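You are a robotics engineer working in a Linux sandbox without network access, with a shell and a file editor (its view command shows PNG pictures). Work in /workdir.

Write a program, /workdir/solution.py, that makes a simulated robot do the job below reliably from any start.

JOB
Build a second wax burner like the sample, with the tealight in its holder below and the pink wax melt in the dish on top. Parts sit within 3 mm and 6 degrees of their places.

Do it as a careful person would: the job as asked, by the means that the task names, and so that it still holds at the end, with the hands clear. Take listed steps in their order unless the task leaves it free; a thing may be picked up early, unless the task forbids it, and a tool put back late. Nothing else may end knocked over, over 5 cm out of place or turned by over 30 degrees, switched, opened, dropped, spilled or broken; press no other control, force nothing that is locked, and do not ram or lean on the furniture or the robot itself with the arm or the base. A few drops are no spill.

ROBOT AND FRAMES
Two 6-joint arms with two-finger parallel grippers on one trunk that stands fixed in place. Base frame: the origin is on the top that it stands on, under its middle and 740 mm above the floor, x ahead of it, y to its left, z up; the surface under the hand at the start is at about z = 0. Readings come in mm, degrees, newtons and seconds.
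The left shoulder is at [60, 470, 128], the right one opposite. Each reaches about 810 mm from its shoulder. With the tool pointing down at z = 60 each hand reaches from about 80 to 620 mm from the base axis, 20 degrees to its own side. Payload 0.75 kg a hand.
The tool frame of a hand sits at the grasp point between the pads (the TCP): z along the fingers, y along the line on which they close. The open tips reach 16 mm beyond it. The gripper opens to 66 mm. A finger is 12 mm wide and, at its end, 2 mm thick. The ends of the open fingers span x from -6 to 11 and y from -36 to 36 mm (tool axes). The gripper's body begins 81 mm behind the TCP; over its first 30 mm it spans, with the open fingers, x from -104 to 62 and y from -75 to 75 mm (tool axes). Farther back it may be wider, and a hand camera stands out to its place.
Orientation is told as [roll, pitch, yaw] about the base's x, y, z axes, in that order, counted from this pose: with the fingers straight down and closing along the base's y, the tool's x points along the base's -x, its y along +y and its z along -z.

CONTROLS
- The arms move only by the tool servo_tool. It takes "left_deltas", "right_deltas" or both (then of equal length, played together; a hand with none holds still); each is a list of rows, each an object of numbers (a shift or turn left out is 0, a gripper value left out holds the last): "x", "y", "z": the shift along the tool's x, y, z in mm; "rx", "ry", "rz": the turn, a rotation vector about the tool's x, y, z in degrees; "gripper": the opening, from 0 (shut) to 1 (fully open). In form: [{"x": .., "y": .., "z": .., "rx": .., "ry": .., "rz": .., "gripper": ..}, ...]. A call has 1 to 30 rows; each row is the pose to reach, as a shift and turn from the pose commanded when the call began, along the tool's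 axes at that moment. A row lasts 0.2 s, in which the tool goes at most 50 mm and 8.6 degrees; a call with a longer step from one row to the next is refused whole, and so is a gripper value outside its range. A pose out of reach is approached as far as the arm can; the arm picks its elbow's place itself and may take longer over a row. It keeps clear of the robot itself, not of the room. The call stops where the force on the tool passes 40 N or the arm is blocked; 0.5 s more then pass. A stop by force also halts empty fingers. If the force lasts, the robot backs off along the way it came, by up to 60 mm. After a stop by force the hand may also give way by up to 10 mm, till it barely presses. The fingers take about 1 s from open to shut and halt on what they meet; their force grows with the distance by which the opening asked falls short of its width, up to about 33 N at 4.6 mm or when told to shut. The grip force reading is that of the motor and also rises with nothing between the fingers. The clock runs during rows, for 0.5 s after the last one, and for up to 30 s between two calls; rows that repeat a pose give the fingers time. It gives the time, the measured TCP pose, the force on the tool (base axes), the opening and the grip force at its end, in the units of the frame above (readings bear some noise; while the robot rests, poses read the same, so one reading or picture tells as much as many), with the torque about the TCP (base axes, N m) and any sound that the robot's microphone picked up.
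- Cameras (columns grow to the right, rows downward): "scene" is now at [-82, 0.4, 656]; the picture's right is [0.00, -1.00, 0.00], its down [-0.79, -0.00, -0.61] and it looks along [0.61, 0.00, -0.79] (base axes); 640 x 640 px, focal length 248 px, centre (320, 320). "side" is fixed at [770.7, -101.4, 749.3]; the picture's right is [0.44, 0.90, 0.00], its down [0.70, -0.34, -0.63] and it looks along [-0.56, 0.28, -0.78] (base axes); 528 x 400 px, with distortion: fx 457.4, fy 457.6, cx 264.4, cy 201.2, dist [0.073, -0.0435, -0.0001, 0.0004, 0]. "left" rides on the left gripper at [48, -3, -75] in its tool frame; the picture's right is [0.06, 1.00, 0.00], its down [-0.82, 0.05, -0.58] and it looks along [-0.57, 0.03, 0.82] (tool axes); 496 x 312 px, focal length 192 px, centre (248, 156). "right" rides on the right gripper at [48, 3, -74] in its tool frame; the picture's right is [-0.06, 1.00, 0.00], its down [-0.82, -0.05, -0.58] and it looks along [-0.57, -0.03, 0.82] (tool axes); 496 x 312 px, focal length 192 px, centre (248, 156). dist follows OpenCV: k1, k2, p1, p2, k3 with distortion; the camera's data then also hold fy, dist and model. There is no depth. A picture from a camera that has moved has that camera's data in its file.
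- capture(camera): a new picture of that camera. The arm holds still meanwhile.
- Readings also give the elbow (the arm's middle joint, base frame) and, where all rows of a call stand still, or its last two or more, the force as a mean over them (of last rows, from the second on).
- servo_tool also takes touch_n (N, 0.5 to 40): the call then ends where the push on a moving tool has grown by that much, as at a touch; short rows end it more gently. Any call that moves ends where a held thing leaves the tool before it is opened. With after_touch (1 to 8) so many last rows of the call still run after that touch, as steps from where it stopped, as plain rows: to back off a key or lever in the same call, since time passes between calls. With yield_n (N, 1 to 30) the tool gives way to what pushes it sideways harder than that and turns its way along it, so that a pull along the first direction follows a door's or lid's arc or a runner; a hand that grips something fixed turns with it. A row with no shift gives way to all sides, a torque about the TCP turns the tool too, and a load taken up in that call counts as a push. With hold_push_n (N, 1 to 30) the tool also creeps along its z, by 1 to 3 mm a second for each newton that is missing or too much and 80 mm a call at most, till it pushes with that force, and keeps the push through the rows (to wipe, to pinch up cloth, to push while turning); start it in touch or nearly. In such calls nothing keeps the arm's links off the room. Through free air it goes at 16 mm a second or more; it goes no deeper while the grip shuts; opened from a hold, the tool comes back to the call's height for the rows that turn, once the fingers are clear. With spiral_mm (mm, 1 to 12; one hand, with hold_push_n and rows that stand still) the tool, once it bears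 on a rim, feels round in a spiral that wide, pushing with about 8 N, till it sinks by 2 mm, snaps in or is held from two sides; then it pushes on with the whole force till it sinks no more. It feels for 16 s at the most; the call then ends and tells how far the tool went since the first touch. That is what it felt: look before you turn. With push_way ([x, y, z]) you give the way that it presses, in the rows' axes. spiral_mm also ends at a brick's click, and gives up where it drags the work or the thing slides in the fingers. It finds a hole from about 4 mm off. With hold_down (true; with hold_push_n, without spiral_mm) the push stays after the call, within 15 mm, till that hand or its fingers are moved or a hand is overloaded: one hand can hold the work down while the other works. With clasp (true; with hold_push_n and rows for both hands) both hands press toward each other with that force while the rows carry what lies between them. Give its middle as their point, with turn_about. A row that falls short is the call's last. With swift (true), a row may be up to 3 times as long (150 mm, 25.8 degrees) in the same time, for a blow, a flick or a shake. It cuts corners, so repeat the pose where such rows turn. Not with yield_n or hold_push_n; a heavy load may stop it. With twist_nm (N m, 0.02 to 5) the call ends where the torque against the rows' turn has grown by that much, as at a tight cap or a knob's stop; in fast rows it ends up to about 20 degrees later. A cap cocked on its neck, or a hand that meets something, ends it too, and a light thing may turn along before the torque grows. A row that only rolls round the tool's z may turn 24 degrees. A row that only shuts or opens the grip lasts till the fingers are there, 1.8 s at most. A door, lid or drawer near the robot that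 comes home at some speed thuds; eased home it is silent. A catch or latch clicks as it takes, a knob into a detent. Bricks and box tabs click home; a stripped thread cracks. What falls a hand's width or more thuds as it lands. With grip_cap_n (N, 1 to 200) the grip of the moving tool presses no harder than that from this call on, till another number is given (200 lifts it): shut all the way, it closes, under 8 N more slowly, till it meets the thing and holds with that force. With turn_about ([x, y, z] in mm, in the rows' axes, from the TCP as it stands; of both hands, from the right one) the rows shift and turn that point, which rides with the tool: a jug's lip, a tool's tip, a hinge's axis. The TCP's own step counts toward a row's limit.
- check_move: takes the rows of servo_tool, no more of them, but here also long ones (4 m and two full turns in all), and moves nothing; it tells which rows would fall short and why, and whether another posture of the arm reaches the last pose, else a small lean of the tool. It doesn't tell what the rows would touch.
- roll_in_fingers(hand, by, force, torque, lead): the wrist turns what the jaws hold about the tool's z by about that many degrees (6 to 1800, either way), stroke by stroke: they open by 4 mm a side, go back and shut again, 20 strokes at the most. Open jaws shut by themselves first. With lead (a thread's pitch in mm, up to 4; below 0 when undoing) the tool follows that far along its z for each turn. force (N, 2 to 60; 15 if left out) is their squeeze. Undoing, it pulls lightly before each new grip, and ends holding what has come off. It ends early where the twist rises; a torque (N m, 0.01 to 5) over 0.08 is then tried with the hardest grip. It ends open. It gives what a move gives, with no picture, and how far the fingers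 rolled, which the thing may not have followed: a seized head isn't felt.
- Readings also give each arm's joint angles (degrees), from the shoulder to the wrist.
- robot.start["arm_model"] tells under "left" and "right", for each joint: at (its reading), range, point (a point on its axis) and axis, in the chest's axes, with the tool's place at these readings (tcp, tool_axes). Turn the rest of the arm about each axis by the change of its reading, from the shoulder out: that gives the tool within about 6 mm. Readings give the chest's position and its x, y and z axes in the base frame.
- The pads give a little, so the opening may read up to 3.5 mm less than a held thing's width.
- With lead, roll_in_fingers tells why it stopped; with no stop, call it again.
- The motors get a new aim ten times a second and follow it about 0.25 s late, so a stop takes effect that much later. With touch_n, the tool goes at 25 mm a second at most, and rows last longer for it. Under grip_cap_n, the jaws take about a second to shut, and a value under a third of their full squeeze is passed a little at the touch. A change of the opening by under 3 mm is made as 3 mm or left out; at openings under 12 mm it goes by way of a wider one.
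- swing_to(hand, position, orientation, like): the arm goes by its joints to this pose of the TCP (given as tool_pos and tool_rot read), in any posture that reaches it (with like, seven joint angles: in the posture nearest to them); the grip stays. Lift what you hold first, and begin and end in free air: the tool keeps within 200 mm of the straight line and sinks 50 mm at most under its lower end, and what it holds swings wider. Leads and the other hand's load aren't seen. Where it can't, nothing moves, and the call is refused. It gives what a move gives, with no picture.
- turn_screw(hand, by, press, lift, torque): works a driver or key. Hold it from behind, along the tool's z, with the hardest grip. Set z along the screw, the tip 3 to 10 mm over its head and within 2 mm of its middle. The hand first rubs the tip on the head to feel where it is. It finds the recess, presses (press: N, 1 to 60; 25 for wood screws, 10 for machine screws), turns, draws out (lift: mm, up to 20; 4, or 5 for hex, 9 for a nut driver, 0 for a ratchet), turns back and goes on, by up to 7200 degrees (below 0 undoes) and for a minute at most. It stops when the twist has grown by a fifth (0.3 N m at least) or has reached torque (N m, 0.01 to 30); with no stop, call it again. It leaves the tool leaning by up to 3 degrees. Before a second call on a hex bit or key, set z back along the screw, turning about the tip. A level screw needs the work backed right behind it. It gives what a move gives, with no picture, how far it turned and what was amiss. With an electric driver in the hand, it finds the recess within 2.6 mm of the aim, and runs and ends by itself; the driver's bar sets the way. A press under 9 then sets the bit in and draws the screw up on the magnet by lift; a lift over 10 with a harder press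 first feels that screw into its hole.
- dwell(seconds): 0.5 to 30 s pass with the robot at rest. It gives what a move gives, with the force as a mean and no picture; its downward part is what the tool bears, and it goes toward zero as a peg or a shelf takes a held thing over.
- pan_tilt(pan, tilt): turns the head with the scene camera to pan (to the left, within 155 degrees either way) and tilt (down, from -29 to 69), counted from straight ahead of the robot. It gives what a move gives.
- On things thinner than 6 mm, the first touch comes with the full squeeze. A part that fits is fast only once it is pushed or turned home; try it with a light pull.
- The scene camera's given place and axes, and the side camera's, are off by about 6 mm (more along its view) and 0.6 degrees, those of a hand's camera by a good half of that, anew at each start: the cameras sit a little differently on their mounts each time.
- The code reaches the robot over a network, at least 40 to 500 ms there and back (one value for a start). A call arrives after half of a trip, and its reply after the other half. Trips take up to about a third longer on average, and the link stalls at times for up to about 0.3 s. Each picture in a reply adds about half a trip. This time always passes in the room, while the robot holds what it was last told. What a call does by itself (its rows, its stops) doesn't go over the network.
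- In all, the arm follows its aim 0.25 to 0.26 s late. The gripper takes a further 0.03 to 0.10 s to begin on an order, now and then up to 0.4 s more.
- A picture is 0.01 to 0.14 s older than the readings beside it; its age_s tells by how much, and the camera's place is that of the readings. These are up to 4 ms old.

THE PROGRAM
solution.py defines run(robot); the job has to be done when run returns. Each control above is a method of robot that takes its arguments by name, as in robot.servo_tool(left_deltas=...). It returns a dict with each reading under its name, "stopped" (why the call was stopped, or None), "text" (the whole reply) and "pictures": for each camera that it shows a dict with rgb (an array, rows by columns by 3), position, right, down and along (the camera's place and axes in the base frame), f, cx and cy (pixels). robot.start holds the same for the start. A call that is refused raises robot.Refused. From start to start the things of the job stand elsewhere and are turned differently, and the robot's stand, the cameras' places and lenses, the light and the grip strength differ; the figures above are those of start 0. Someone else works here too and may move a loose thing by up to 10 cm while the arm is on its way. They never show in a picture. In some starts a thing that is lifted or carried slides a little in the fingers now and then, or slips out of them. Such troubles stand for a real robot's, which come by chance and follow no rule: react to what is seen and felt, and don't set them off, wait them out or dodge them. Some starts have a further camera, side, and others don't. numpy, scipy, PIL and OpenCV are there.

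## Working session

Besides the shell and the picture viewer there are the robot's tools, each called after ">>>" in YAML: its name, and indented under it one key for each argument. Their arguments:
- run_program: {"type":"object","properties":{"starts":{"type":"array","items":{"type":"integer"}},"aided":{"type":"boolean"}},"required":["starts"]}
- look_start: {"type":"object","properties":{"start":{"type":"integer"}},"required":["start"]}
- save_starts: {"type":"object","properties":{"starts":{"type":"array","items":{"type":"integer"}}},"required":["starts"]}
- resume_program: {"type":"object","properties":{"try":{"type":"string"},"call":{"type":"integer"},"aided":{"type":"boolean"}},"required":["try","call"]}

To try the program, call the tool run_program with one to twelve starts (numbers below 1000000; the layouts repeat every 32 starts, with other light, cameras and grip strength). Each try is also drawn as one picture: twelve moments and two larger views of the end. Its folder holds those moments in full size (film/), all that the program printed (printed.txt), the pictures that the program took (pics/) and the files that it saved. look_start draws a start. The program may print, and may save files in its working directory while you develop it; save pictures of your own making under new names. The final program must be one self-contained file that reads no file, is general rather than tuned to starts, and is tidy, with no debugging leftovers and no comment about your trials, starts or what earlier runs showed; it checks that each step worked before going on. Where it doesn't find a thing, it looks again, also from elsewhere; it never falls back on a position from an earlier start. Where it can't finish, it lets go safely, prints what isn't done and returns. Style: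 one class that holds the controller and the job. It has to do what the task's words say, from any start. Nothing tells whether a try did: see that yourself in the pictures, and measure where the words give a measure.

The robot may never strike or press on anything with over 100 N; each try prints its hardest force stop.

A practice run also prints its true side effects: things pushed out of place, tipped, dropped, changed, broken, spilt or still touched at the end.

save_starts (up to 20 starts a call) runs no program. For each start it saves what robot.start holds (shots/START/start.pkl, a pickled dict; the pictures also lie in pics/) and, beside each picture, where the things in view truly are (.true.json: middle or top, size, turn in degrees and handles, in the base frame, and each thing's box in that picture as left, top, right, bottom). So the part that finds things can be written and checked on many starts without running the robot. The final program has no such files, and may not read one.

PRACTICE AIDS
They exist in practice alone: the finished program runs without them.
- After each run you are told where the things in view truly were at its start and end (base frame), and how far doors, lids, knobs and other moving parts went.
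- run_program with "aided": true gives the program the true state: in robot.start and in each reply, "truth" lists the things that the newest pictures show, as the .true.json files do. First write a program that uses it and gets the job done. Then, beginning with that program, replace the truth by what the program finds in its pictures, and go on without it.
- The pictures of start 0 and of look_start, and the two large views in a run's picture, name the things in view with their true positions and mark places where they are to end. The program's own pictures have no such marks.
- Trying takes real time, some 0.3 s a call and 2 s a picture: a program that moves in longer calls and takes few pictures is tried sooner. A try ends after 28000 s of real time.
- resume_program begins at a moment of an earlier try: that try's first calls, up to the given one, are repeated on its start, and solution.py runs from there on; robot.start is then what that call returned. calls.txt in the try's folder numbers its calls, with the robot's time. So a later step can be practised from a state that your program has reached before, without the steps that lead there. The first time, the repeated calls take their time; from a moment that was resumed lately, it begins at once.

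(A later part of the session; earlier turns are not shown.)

View /workdir/pics/z.png

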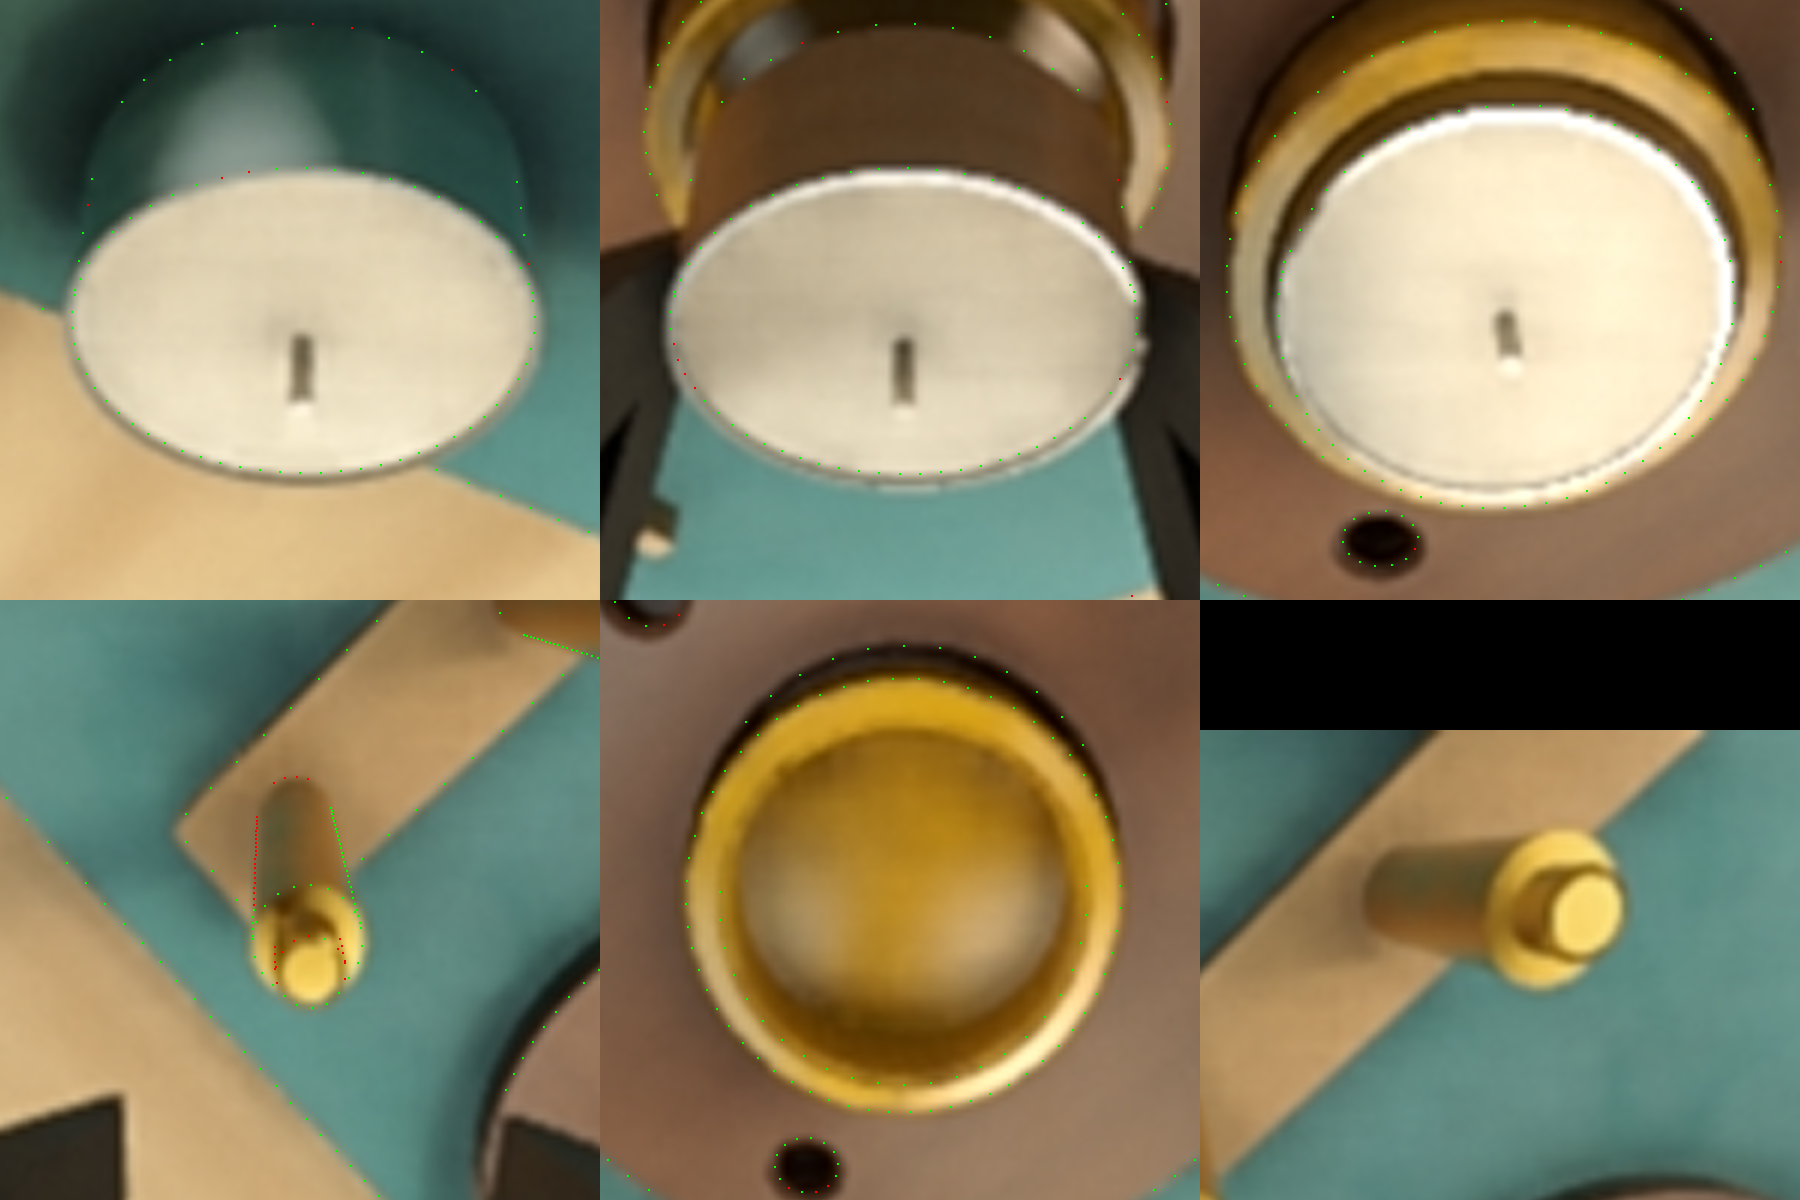

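```bash
cd /workdir && wc -l src/*.py dev/*.py && cat src/a_shapes.py
```

```text
   227 src/a_shapes.py
   238 src/b_vision.py
   141 src/c_arm.py
   612 src/d_job.py
    13 dev/c1.py
     6 dev/crop.py
    18 dev/e1.py
     9 dev/ed.py
    55 dev/explib.py
    61 dev/harness.py
    19 dev/j1.py
    10 dev/j2.py
    24 dev/lib.py
    18 dev/m.py
  1218 dev/main.py
    10 dev/show.py
    12 dev/t1.py
    11 dev/t2.py
    15 dev/t3.py
    25 dev/t4.py
    15 dev/t5.py
    50 dev/t6.py
    43 dev/t7.py
    18 dev/t8.py
    12 dev/t9.py
     8 dev/truth.py
    21 dev/v1.py
    29 dev/v2.py
    43 dev/vis.py
     8 dev/z.py
  2989 total
"""Builds a wax burner like the sample on the kit board.

The head camera finds the board and the loose parts. The hand cameras fit the edges of
known shapes, which tells where the hand truly is, where each part lies and how it sits
in the fingers. Poses are 4 x 4 matrices in the board's frame (origin on the table under
its middle, x toward the sample, z up). Units are mm, degrees and newtons.
"""
from copy import copy
from itertools import product
from types import SimpleNamespace as Record

import cv2
import numpy as np
from scipy.spatial.transform import Rotation

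UP = np.array([0.0, 0, 1])
DOWN = np.diag([-1.0, 1, -1, 1])


# ---------------------------------------------------------------- poses

def frame(shift=(0, 0, 0), turn=(0, 0, 0)):
    pose = np.eye(4)
    pose[:3, :3] = cv2.Rodrigues(np.radians(np.array(turn, float)))[0]
    pose[:3, 3] = shift
    return pose


def inverse(pose):
    return np.linalg.inv(pose)


def carry(pose, points):
    return np.asarray(points) @ pose[:3, :3].T + pose[:3, 3]


def nudge(pose, step):
    """The pose shifted by step[:3] and turned about its own origin by step[3:]."""
    moved = frame(turn=step[3:]) @ pose
    moved[:3, 3] = pose[:3, 3] + step[:3]
    return moved


def raised(pose, height):
    return frame(UP * height) @ pose


def gap(start, end):
    """The step that nudges start onto end."""
    turn = Rotation.from_matrix(end[:3, :3] @ start[:3, :3].T).as_rotvec(degrees=True)
    return np.r_[end[:3, 3] - start[:3, 3], turn]


def length(vectors):
    return np.linalg.norm(vectors, axis=-1)


def unit(vectors):
    return vectors / np.maximum(length(vectors), 1e-9)[..., None]


def angle_between(a, b):
    return np.degrees(np.arccos(np.clip(unit(a) @ unit(b), -1, 1)))


def aligned(pose, axis):
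    """The pose turned the shortest way so that its z lies along axis."""
    turn = unit(np.cross(pose[:3, 2], axis)) * angle_between(pose[:3, 2], axis)
    return nudge(pose, np.r_[0, 0, 0, turn])


def spokes(count):
    angles = (np.arange(count) + 0.5) * 2 * np.pi / count
    return np.c_[np.cos(angles), np.sin(angles), np.zeros(count)]


def ramp(value, zero, one):
    return np.clip((value - zero) / (one - zero), 0, 1)


# ---------------------------------------------------------------- shapes

# A cue is a mix of red, green and blue that is higher on a surface than beside it.
# Any change of colour will do for a surface that mirrors.
MIRROR = (0, 0, 0)
TEAL, WOOD, BRASS, GOLD = (-1, 0.5, 0.5), (1, -0.2, -0.2), (0.4, 0.4, -1), (1, 0.7, -0.7)
WHITE, PINK, BRIGHT, DARK = (0.2, 0.5, 1), (1, -1, 0.6), (1, 1, 1), (-1, -1, -1)


def edge_rows(points, along, outward, cue, facing=-1):
    """Edge samples: point, direction, way off the surface, cue, least turn to the eye."""
    rows = np.zeros((len(points), 13))
    rows[:, :3], rows[:, 3:6], rows[:, 6:9] = points, along, outward
    rows[:, 9:12], rows[:, 12] = unit(np.array(cue, float)), facing
    return rows


def hoop(radius, height, cue, count, outward=1, facing=-1, centre=(0, 0)):
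    radial = spokes(count)
    points = radial * radius + [*centre, height]
    return edge_rows(points, np.cross(UP, radial), radial * outward, cue, facing)


def stroke(start, end, outward, cue, count):
    start, end = np.array(start, float), np.array(end, float)
    points = start + np.outer((np.arange(count) + 0.5) / count, end - start)
    return edge_rows(points, unit(end - start), outward, cue)


def rectangle(half_x, half_y, height, cue, spacing):
    rows = []
    for side in (-1, 1):
        x, y = side * half_x, side * half_y
        rows.append(stroke((-half_x, y, height), (half_x, y, height), (0, side, 0), cue,
                           int(2 * half_x / spacing)))
        rows.append(stroke((x, -half_y, height), (x, half_y, height), (side, 0, 0), cue,
                           int(2 * half_y / spacing)))
    return np.vstack(rows)


def shape(edges=(), tubes=(), flanks=(), **more):
    """Tubes (inner and outer radius, bottom, top) give the solid; flanks are cylinders
    (radius, bottom, top, cue) whose outline shows."""
    return Record(edges=np.vstack([np.zeros((0, 13)), *edges]), tubes=tubes, flanks=flanks,
                  radius=max((tube[1] for tube in tubes), default=0),
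                  height=max((tube[3] for tube in tubes), default=0), **more)


def holes(height):
    return [hoop(4.4, height - 1.1, BRIGHT, 14, -1, centre=hole) for hole in HOLES]


BOARD_HALF, BOARD_TOP = np.array([300.0, 105]), 9.0
BASE_AT, RING_AT, SAMPLE_AT = (0, 38, 9), (-142, 35, 18), (228, 40, 9)
RACK_AT, RACK_HALF = (112, 15, 27), (13, 67)
LEGS_AT = [(112, y, 14) for y in (-35, 15, 65)]
HOLES = [(42 * np.cos(a), 42 * np.sin(a)) for a in np.radians([90, 210, 330])]

BOARD = shape([rectangle(*BOARD_HALF, BOARD_TOP, TEAL, 5)])
RACK = shape([rectangle(*RACK_HALF, 0, BRIGHT, 6)])
BASE = shape(
    [hoop(56, 18, WOOD, 100), hoop(25.3, 17.3, BRIGHT, 40, -1), *holes(18)],
    [(0, 56, 0, 14), (24.6, 56, 14, 18)], tint='wood', face=(8, 52))
RING = shape(
    [hoop(55, 10, WOOD, 100), hoop(26.4, 9, WOOD, 50, -1), *holes(10)],
    [(26.3, 55, 0, 10)], tint='wood', face=(30, 52))
LEG = shape(
    [hoop(6.5, 13, BRASS, 20, facing=0.1), hoop(6.5, 91, BRASS, 20), hoop(3.9, 103, GOLD, 14)],
    [(0, 4, 0, 13), (0, 6.5, 13, 91), (0, 4, 91, 103)],
    [(6.5, 13, 91, BRASS), (3.9, 91, 103, BRASS)])
HOLDER = shape(
    [hoop(24, 18, GOLD, 60), hoop(20.3, 18, GOLD, 40, -1, 0.1), hoop(24, 0, BRASS, 40, facing=0.25)],
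    [(0, 24, 0, 4), (20, 24, 4, 18)], tint='gold', face=(0, 23))
TEALIGHT = shape(
    [hoop(19, 16, WHITE, 60), hoop(19, 0, MIRROR, 40, facing=0.25)],
    [(0, 19, 0, 16)], [(19, 0, 16, MIRROR)], tint='white', face=(0, 17))
DISH = shape(
    [hoop(29, 26, WHITE, 70), hoop(25.7, 26, WHITE, 50, -1)],
    [(0, 25.5, 0, 4), (22, 25.5, 4, 10), (25, 29, 10, 26)], tint='white', face=(0, 28))
MELT = shape(
    [hoop(19, 18, PINK, 60), hoop(19, 0, PINK, 40, facing=0.25)],
    [(0, 19.5, 0, 18)], tint='pink', face=(0, 17))

# One finger's outline in the tool frame, y counted outward from its pad: the far and
# near corners of the tip, two points up the outer side, and one up the inner side.
FINGER = np.array([(-1.1, 0, 16.1), (8.7, 0.36, 17), (14.7, 14.7, -14), (15.5, 24, -24),
                   (-32.6, 8.7, -70)])


def finger_outline(width, side):
    return (FINGER + [0, width / 2, 0]) * [1, side, 1]


def fingers(width):
    rows = []
    for side in (-1, 1):
        far, near, outer, _, inner = finger_outline(width, side)
        rows += [stroke(far, near, (0, -side, 1), DARK, 7)[1:-1],
                 stroke(near, outer, (1, 0, 1), DARK, 24)[2:],
                 stroke(far, inner, (0, -side, 0), DARK, 36)[2:25]]
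    return shape(rows)


def thing(name, form, pose, spread=None):
    """Something in the scene. Spread is the doubt about its pose (None: it is fixed).
    While it is held, its pose is counted from the tool."""
    return Record(name=name, shape=form, pose=pose, spread=spread, held=False, match=0.0, seen=0)


def outline(form, eye):
    """A shape's edge samples as seen from eye, which is given in the shape's own frame."""
    rows = [form.edges]
    distance = max(length(eye[:2]), 1e-6)
    bearing = np.arctan2(eye[1], eye[0])
    for (radius, bottom, top, cue), side in product(form.flanks, (-1, 1)):
        if distance > 2 * radius:
            angle = bearing + side * np.arccos(radius / distance)
            outward = np.array([np.cos(angle), np.sin(angle), 0])
            rows.append(stroke(outward * radius + UP * bottom, outward * radius + UP * top,
                               outward, cue, int((top - bottom) / 3)))
    return np.vstack(rows)


def hidden(form, pose, points, eye, margin):
    """Which of the points the shape, grown by margin, hides from eye."""
    start, eye = carry(inverse(pose), points), carry(inverse(pose), eye)
    way = unit(eye - start)
    far = length(eye - start)
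    climb = np.where(np.abs(way[:, 2]) < 1e-6, 1e-6, way[:, 2])
    nearest = -(start[:, :2] * way[:, :2]).sum(1) / np.maximum((way[:, :2] ** 2).sum(1), 1e-9)
    covered = np.zeros(len(points), bool)
    for inner, outer, bottom, top in form.tubes:
        ends = np.sort((np.array([[bottom], [top]]) - start[:, 2]) / climb, 0)
        enter, leave = np.maximum(ends[0], 3.0), np.minimum(ends[1], far)
        spots = np.stack([enter, leave, np.clip(nearest, enter, leave)])
        radii = length(start[:, :2] + spots[..., None] * way[:, :2])
        covered |= (enter < leave) & (radii[2] < outer + margin) & (radii.max(0) > inner - margin)
    return covered


def board_edge(point):
    """How far a point lies outside the board (below 0: inside), and the way outward."""
    beyond = np.abs(point[:2]) - BOARD_HALF
    way = np.maximum(beyond, 0) if beyond.max() > 0 else np.eye(2)[beyond.argmax()]
    return beyond @ unit(way), np.r_[unit(way) * np.sign(point[:2]), 0]
```

```bash
cd /workdir && cat src/b_vision.py
```

```text
# ---------------------------------------------------------------- pictures

def camera_pose(picture):
    pose = frame(picture['position'])
    axes = np.array([picture['right'], picture['down'], picture['along']]).T
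    pose[:3, :3] = Rotation.from_matrix(axes).as_matrix()
    return pose


def make_view(picture, tool, mount, doubt, width=None):
    """A picture with the pose of what carries the camera and the covariance of that pose.
    For a hand's camera, width is the opening, and the fingers are masked."""
    rgb = np.array(picture['rgb'], np.float32)
    view = Record(rgb=rgb, f=picture['f'], centre=np.array([picture['cx'], picture['cy']]) - 0.5,
                  tool=tool, mount=mount, doubt=doubt, width=width, tints=None,
                  masked=np.ones(rgb.shape[:2], np.uint8))
    view.masked[3:-3, 3:-3] = 0
    for side in (-1, 1) if width is not None else ():
        corners = finger_outline(width, side)
        corners = np.vstack([corners[:4], corners[3:] + [0, 120 * side, 0], corners[4:]])
        polygon = [project(view, carry(tool, corners))[0].round().astype(np.int32)]
        cv2.fillPoly(view.masked, polygon, 2)
        cv2.polylines(view.masked, polygon, True, 2, 5)
    return view


def eye_of(view):
    return (view.tool @ view.mount)[:3, 3]


def pose_in(view, body):
    return view.tool @ body.pose if body.held else body.pose


def project(view, points):
    """Pixels of the points, and the points in the camera's frame."""
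    local = carry(inverse(view.tool @ view.mount), points)
    return local[..., :2] / np.maximum(local[..., 2:], 5) * view.f + view.centre, local


def sample(image, pixels, outside=0, method=cv2.INTER_LINEAR):
    grid = np.clip(pixels, -99, 9999).astype(np.float32).reshape(len(pixels), -1, 2)
    values = cv2.remap(image, grid, None, method, borderValue=outside)
    return values.reshape(pixels.shape[:-1] + image.shape[2:])


def in_sight(view, points):
    """Whether the points lie in the picture and not behind a finger."""
    pixels, local = project(view, points)
    masked = sample(view.masked, pixels, 1, cv2.INTER_NEAREST)
    clear = masked == 0
    if view.width is not None:
        held = carry(inverse(view.tool), points)
        clear |= (masked == 2) & (np.abs(held[..., 1]) < view.width / 2 + 2) & (held[..., 2] < 10)
    return clear & (local[..., 2] > 20)


def tints(view):
    """For each colour, how well each pixel fits it, judged against the table's hue."""
    if view.tints is None:
        smooth = cv2.GaussianBlur(view.rgb, (0, 0), 0.6)
        logs = np.log(smooth + 10)
        red, blue, light = logs[..., 0] - logs[..., 1], logs[..., 2] - logs[..., 1], smooth.max(2)
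        table = (np.abs(red - 0.17) < 0.13) & (np.abs(blue + 0.33) < 0.2) & (light > 130)
        if table.sum() > 2000:
            red, blue = red + 0.17 - np.median(red[table]), blue - 0.3 - np.median(blue[table])
        view.tints = {
            'teal': ramp(red, -0.1, -0.22) * ramp(light, 30, 60),
            'pink': ramp(red, 0.12, 0.25) * ramp(blue, -0.03, 0.08) * ramp(light, 60, 110),
            'gold': ramp(blue, -0.36, -0.55) * ramp(red, 0.5, 0.4) * ramp(light, 70, 110),
            'wood': ramp(red, 0.2, 0.29) * ramp(blue, 0.05, -0.03) * ramp(blue, -0.6, -0.45),
            'white': (ramp(blue, -0.25, -0.15) * ramp(red, -0.17, -0.08) * ramp(red, 0.24, 0.16)
                      * ramp(light, 70, 110))}
    return view.tints


def visible_edges(view, bodies, screens):
    """The bodies' edge samples that neither they nor the screens hide, and whose each is."""
    eye = eye_of(view)
    rows, owners = [], []
    for index, body in enumerate(bodies):
        pose = pose_in(view, body)
        own = outline(body.shape, carry(inverse(pose), eye))
        own[:, :9] = (own[:, :9].reshape(-1, 3) @ pose[:3, :3].T).reshape(-1, 9)
        own[:, :3] += pose[:3, 3]
        rows.append(own)
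        owners += [index] * len(own)
    rows, owners = np.vstack(rows), np.array(owners)
    keep = in_sight(view, rows[:, :3])
    keep &= (rows[:, 6:9] * unit(eye - rows[:, :3])).sum(1) > rows[:, 12]
    rows, owners = rows[keep], owners[keep]
    for index, body in enumerate([*bodies, *screens]):
        margin = np.where(owners == index, -0.4, 1.2)
        keep = ~hidden(body.shape, pose_in(view, body), rows[:, :3], eye, margin)
        rows, owners = rows[keep], owners[keep]
    return rows, owners


def edge_motion(view, bodies, rows, owners):
    """Pixels and normals of edge samples, and how far each moves along its normal as
    the camera (first six columns) and the bodies (six each) are nudged."""
    points = rows[:, :3]
    pixels, local = project(view, points)
    along = unit(project(view, points + 0.1 * rows[:, 3:6])[0] - pixels)
    normals = along[:, ::-1] * [1, -1]
    outward = project(view, points + 0.1 * rows[:, 6:9])[0] - pixels
    normals *= np.sign((normals * outward).sum(1))[:, None]
    pull = np.c_[normals, -(normals * local[:, :2]).sum(1) / local[:, 2]] * view.f / local[:, 2:]
    pull = pull @ (view.tool @ view.mount)[:3, :3].T
    motion = np.zeros((len(rows), 6 + 6 * len(bodies)))
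    for index, body in enumerate(bodies):
        own = owners == index
        twist = np.radians(np.cross(points[own] - pose_in(view, body)[:3, 3], pull[own]))
        axes = view.tool[:3, :3] if body.held else np.eye(3)
        motion[own, 6 * index + 6:6 * index + 12] = np.c_[pull[own] @ axes, twist @ axes]
        if not body.held:
            twist = np.radians(np.cross(points[own] - view.tool[:3, 3], pull[own]))
            motion[own, :6] = -np.c_[pull[own], twist]
    return pixels, normals, motion


def edge_candidates(view, pixels, normals, cues, reach):
    """Offsets and strengths of the steps in colour across each edge sample."""
    offsets = np.arange(-reach - 1.25, reach + 1.3, 0.5)
    lines = pixels[:, None] + normals[:, None] * offsets[:, None]
    colours = sample(view.rgb, lines, method=cv2.INTER_CUBIC)
    steps = colours[:, :-3] - colours[:, 3:]
    slope = np.where(cues.any(1)[:, None], (steps * cues[:, None]).sum(2), length(steps) - 4)
    before, peak, after = slope[:, :-2], slope[:, 1:-1], slope[:, 2:]
    between = 0.25 * (before - after) / np.minimum(before - 2 * peak + after, -1e-3)
    strength = np.maximum(peak - 4, 0) / (np.abs(peak) + 20) * (peak >= before) * (peak > after)
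    masked = sample(view.masked, lines, 1, cv2.INTER_NEAREST)[:, 2:-3]
    strength *= (masked == 0) | (masked == masked[:, masked.shape[1] // 2, None])
    return offsets[2:-3] + 0.25 + np.clip(between, -0.25, 0.25), strength


def fit(view, bodies, screens=(), breadth=0.8):
    """Moves copies of the view and the bodies, within their doubt, till the bodies' edges
    lie on the picture's. Each body gets the count of its visible samples (seen) and the
    share of them that met an edge (match)."""
    start, starts = view.tool, [body.pose for body in bodies]
    view, bodies = copy(view), [copy(body) for body in bodies]
    spreads = [np.zeros(6)] + [np.zeros(6) if b.spread is None else b.spread for b in bodies]
    prior = np.diag(np.concatenate(spreads) ** 2 + 1e-6)
    prior[:6, :6] += view.doubt
    stiffness = np.linalg.inv(prior)
    state, information = np.zeros(len(prior)), stiffness
    for stage in breadth * np.array([1, 0.4, 0.16, 0.06, 0.02]):
        rows, owners = visible_edges(view, bodies, screens)
        met = np.zeros(len(rows), bool)
        if not len(rows):
            break
        pixels, normals, motion = edge_motion(view, bodies, rows, owners)
        blur = np.minimum(stage * np.sqrt(((motion @ prior) * motion).sum(1)), 14)
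        offsets, strength = edge_candidates(view, pixels, normals, rows[:, 9:12],
                                            np.ceil(2.5 * blur.max() + 2))
        step = np.zeros(len(state))
        for share in (1, 0.8, 0.63, 0.5):
            variance = (share * blur) ** 2 + 0.7
            apart = offsets - (motion @ step)[:, None]
            votes = strength * np.exp(-apart ** 2 / (2 * variance[:, None]))
            total = votes.sum(1) + 1e-9
            weighted = motion.T * total / (total + 0.08) / variance
            information = weighted @ motion + stiffness
            step = np.linalg.solve(
                information, weighted @ ((votes * offsets).sum(1) / total) - stiffness @ state)
        met = (strength * (np.abs(apart) < 1.1)).max(1) > 0.1
        state += step
        view.tool = nudge(start, state[:6])
        for body, pose, own in zip(bodies, starts, state[6:].reshape(-1, 6)):
            body.pose = nudge(pose, own)
    view.doubt = np.linalg.inv(information)[:6, :6]
    view.hits, view.samples = met.sum(), len(met)
    for index, body in enumerate(bodies):
        body.seen = (owners == index).sum()
        body.match = met[owners == index].sum() / max(body.seen, 1)
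    return view, bodies


def ground_grid(corner, size, cell, height):
    x, y = np.meshgrid(*(c + np.arange(0, s, cell) for c, s in zip(corner, size)), indexing='ij')
    return np.stack([x, y, np.full_like(x, height)], -1)


def board_guesses(view):
    """Poses of the board that would explain the large teal patches of a view."""
    cell = 3.0
    grid = ground_grid((-300, -800), (1200, 1600), cell, BOARD_TOP)
    teal = (sample(tints(view)['teal'], project(view, grid)[0]) > 0.5) & in_sight(view, grid)
    teal = cv2.morphologyEx(teal.astype(np.uint8), cv2.MORPH_OPEN, np.ones((3, 3)))
    count, labels = cv2.connectedComponents(cv2.dilate(teal, np.ones((9, 9))))
    for label in range(1, count):
        points = grid[(labels == label) & (teal > 0)][:, :2].astype(np.float32)
        if len(points) * cell ** 2 > 20000:
            centre, size, yaw = cv2.minAreaRect(points)
            yaw += 90 * (size[1] > size[0])
            spare = (2 * BOARD_HALF[0] - max(size)) / 2
            for flip, shift in product((0, 180), (0, spare, -spare) if abs(spare) > 10 else (0,)):
                yield frame((*centre, 0), (0, 0, yaw + flip)) @ frame((shift, 0, 0))


def blobs(view, form, count):
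    """Points where a patch of the shape's colour and size shows, the likeliest first."""
    cell = 2.0
    grid = ground_grid((-560, -360), (1060, 720), cell, form.height + BOARD_TOP / 2)
    shown = in_sight(view, grid).astype(np.float32)
    colour = sample(tints(view)[form.tint], project(view, grid)[0]) * shown
    span = np.arange(-(form.radius + 12) // cell, (form.radius + 12) // cell + 1) * cell
    span -= span.mean()
    radius = np.hypot(span[:, None], span)

    def mean_over(inner, outer):
        kernel = ((radius >= inner) & (radius <= outer)).astype(np.float32)
        area = np.maximum(cv2.filter2D(shown, -1, kernel), 0.7 * kernel.sum())
        return cv2.filter2D(colour, -1, kernel) / area

    response = (mean_over(*form.face) + mean_over(0.75 * form.radius, form.radius)
                - 1.2 * mean_over(form.radius + 4, form.radius + 11))
    for _ in range(count):
        best = np.unravel_index(response.argmax(), response.shape)
        if response[best] < 0.25:
            return
        yield grid[best]
        response[length(grid - grid[best]) < form.radius] = 0


def colour_share(view, body, screens):
    """How much of a body's top, as far as it is in sight, has the body's colour."""
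    form, pose = body.shape, pose_in(view, body)
    rings = [spokes(16) * radius for radius in np.linspace(*form.face, 5)[1:]]
    points = carry(pose, np.vstack(rings) + UP * form.height)
    shown = in_sight(view, points)
    for screen in screens:
        shown &= ~hidden(screen.shape, pose_in(view, screen), points, eye_of(view), 1)
    colour = sample(tints(view)[form.tint], project(view, points)[0])
    return (colour * shown).sum() / max(shown.sum(), 20)
```

```bash
cd /workdir && cat src/c_arm.py
```

```text
# ---------------------------------------------------------------- arms

JOINTS = [0, 1, 3, 4, 5, 6]
OPEN = 66.0
PAD = np.array([3.5, 0, 12])
EASY_POSTURE = np.array([0.0, 20, 90, 0, 70, 0])
JOINT_SLACK = np.array([0.33, 0.55, 0.4, 0.15, 0.15, 0.33])
SCATTER = np.array([0.07, 0.12, 0.22, 0.1, 0.2, 0.1])
# An arm's readings are off by a turn about each joint's axis, a shift in the room and
# a shift that rides with the tool.
ERROR_SPREAD = np.array([1, 1, 1, 3, 4, 4, 10, 10, 7, 1.5, 1.5, 1.5])


def make_arm(name, start):
    model = start['arm_model'][name]
    root, home = frame(start['chest position']), frame(model['tcp'])
    root[:3, :3] = Rotation.from_matrix(np.transpose(start['chest axes'])).as_matrix()
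    home[:3, :3] = Rotation.from_matrix(np.transpose(model['tool_axes'])).as_matrix()
    zero, axes, pivots, limits = (np.array(model[key], float)[JOINTS]
                                  for key in ('at', 'axis', 'point', 'range'))
    limits += [2, -2]
    limits[2, 0] = 16
    return Record(name=name, root=root, home=home, zero=zero, axes=unit(axes), pivots=pivots,
                  limits=limits, joints=zero, order=zero, width=OPEN,
                  slack=np.c_[np.zeros(6), JOINT_SLACK],
                  slack_doubt=np.array([np.diag([0.5, 0.3 * s]) ** 2 for s in JOINT_SLACK]),
                  error=np.zeros(12), error_doubt=np.diag(ERROR_SPREAD ** 2), seen_at=zero,
                  told_mount=None, mount=None, load=None, parked=False)


def chain(arm, joints):
    """The tool's pose as the motors would read it, and its Jacobian."""
    pose, axes, pivots = arm.root, np.zeros((6, 3)), np.zeros((6, 3))
    for index, (axis, pivot) in enumerate(zip(arm.axes, arm.pivots)):
        axes[index], pivots[index] = pose[:3, :3] @ axis, carry(pose, pivot)
        link = frame(turn=axis * (joints[index] - arm.zero[index]))
        link[:3, 3] = pivot - link[:3, :3] @ pivot
        pose = pose @ link
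    pose = pose @ arm.home
    return pose, np.c_[np.radians(np.cross(axes, pose[:3, 3] - pivots)), axes].T


def error_map(pose, jacobian):
    return np.block([[np.zeros((3, 6)), np.eye(3), pose[:3, :3]],
                     [jacobian[3:], np.zeros((3, 6))]])


def tool_at(arm, joints=None):
    """Where the tool truly is, by all that the pictures have told."""
    pose, jacobian = chain(arm, arm.joints if joints is None else joints)
    return nudge(pose, error_map(pose, jacobian) @ arm.error)


def shoulder_of(arm):
    return carry(arm.root, arm.pivots[1])


def solve(arm, target, seed=None, as_read=False):
    """The joint angles that bring the tool to target, or None."""
    wrist = carry(target, arm.pivots[4] @ inverse(arm.home)[:3, :3].T + inverse(arm.home)[:3, 3])
    out = (wrist - shoulder_of(arm)) @ arm.root[:3, :3]
    if length(out) > length(arm.pivots[[2, 4]] - arm.pivots[[1, 2]]).sum() + 25:
        return None
    if seed is None:
        seed = EASY_POSTURE - np.eye(6)[0] * np.degrees(np.arctan2(out[1], out[0]))
        pose = chain(arm, seed)[0]
        roll = gap(pose, aligned(target, pose[:3, 2]))[3:] @ pose[:3, 2]
        seed[5] = roll * np.sign(arm.axes[5] @ arm.home[:3, 2])
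    joints = np.array(seed)
    for _ in range(16):
        pose, jacobian = chain(arm, joints)
        miss = gap(pose if as_read else nudge(pose, error_map(pose, jacobian) @ arm.error), target)
        if np.abs(miss).max() < 0.01:
            return joints
        step = np.linalg.lstsq(jacobian, miss, rcond=1e-4)[0]
        joints = joints + step * min(1, 25 / np.abs(step).max())
        if not as_read:
            joints = np.clip(joints, *arm.limits.T)
    return None


def strain(arm, joints):
    """A cost that grows toward a stretched elbow and a wrist bent or rolled far."""
    if joints is None or joints[2] < 30 or joints[4] > arm.limits[4, 1] - 4 or abs(joints[5]) > 160:
        return np.inf
    return (0.7 * max(55 - joints[2], 0) + max(joints[4] - 112, 0) + 0.5 * max(30 - joints[4], 0)
            + 0.08 * abs(joints[5]) + 0.1 * abs(joints[3]))


def backed(tool, distance):
    return tool @ frame((0, 0, -distance))


def hand_clearance(tool, width, cloud):
    """Least distance from the hand to a cloud of points."""
    x, y, z = carry(inverse(tool), cloud[length(cloud - carry(tool, (0, 0, -60))) < 190]).T
    y, up = np.abs(y), 16 - z
    out = y - width / 2
    solids = [(-up, -out, 0.89 * (out - 2.5 - 0.5 * up), x - 10 - 0.2 * up,
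               0.93 * (-4 - 0.38 * up - x), out - 42),
              (45 - up, -out, out - 42, x - 22, -30 - x),
              (97 - up, np.abs(x) - 35, y - 76),
              (97 - up, x, -105 - x, y - 26),
              (79 - up, 30 - x, x - 64, y - 17),
              (127 - up, -110 - x, x - 70, y - 80)]
    return min(np.max(sides, 0).min(initial=99) for sides in solids)


def hand_corners(tool, width):
    half = width / 2 + 2
    corners = [(-2, half, 16), (9, half, 17), (22, half + 40, -29), (-30, half + 40, -29),
               (64, 17, -63), (70, 80, -111), (35, 76, -81), (-35, 76, -81), (-105, 26, -81)]
    return carry(tool, np.vstack([corners, np.multiply(corners, [1, -1, 1])]))


def ground_under(points, margin=0):
    return BOARD_TOP * (np.abs(points[..., :2]) < BOARD_HALF + margin).all(-1)


def skin(tubes, spacing=6):
    """Points on the walls and tops of tubes."""
    points = [np.zeros((0, 3))]
    for inner, outer, bottom, top in tubes:
        hoops = [(outer, z) for z in np.arange(top, bottom, -spacing)]
        hoops += [(radius, top) for radius in np.arange(inner, outer, 1.5 * spacing)]
        points += [spokes(int(6.3 * r / spacing) + 1) * r + UP * z for r, z in hoops]
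    return np.vstack(points)


def slab(low, high, height):
    return ground_grid(low, np.subtract(high, low) + 0.1, 6.0, float(height)).reshape(-1, 3)


# What stands on the board besides the parts: the rack, the ring's rails and the sign.
FURNITURE = np.vstack([slab((100, -52), (124, 82), 27), slab((183, -52), (273, -33), 29),
                       slab((-182, -20), (-176, 90), 18), slab((-108, -20), (-102, 90), 18),
                       BOARD.edges[:, :3]])
HEAD_POST = skin([(0, 50, 0, 45), (0, 24, 45, 420)], 10)
ARM_FOOT = skin([(0, 115, 0, 25), (0, 65, 25, 170)], 10)
```

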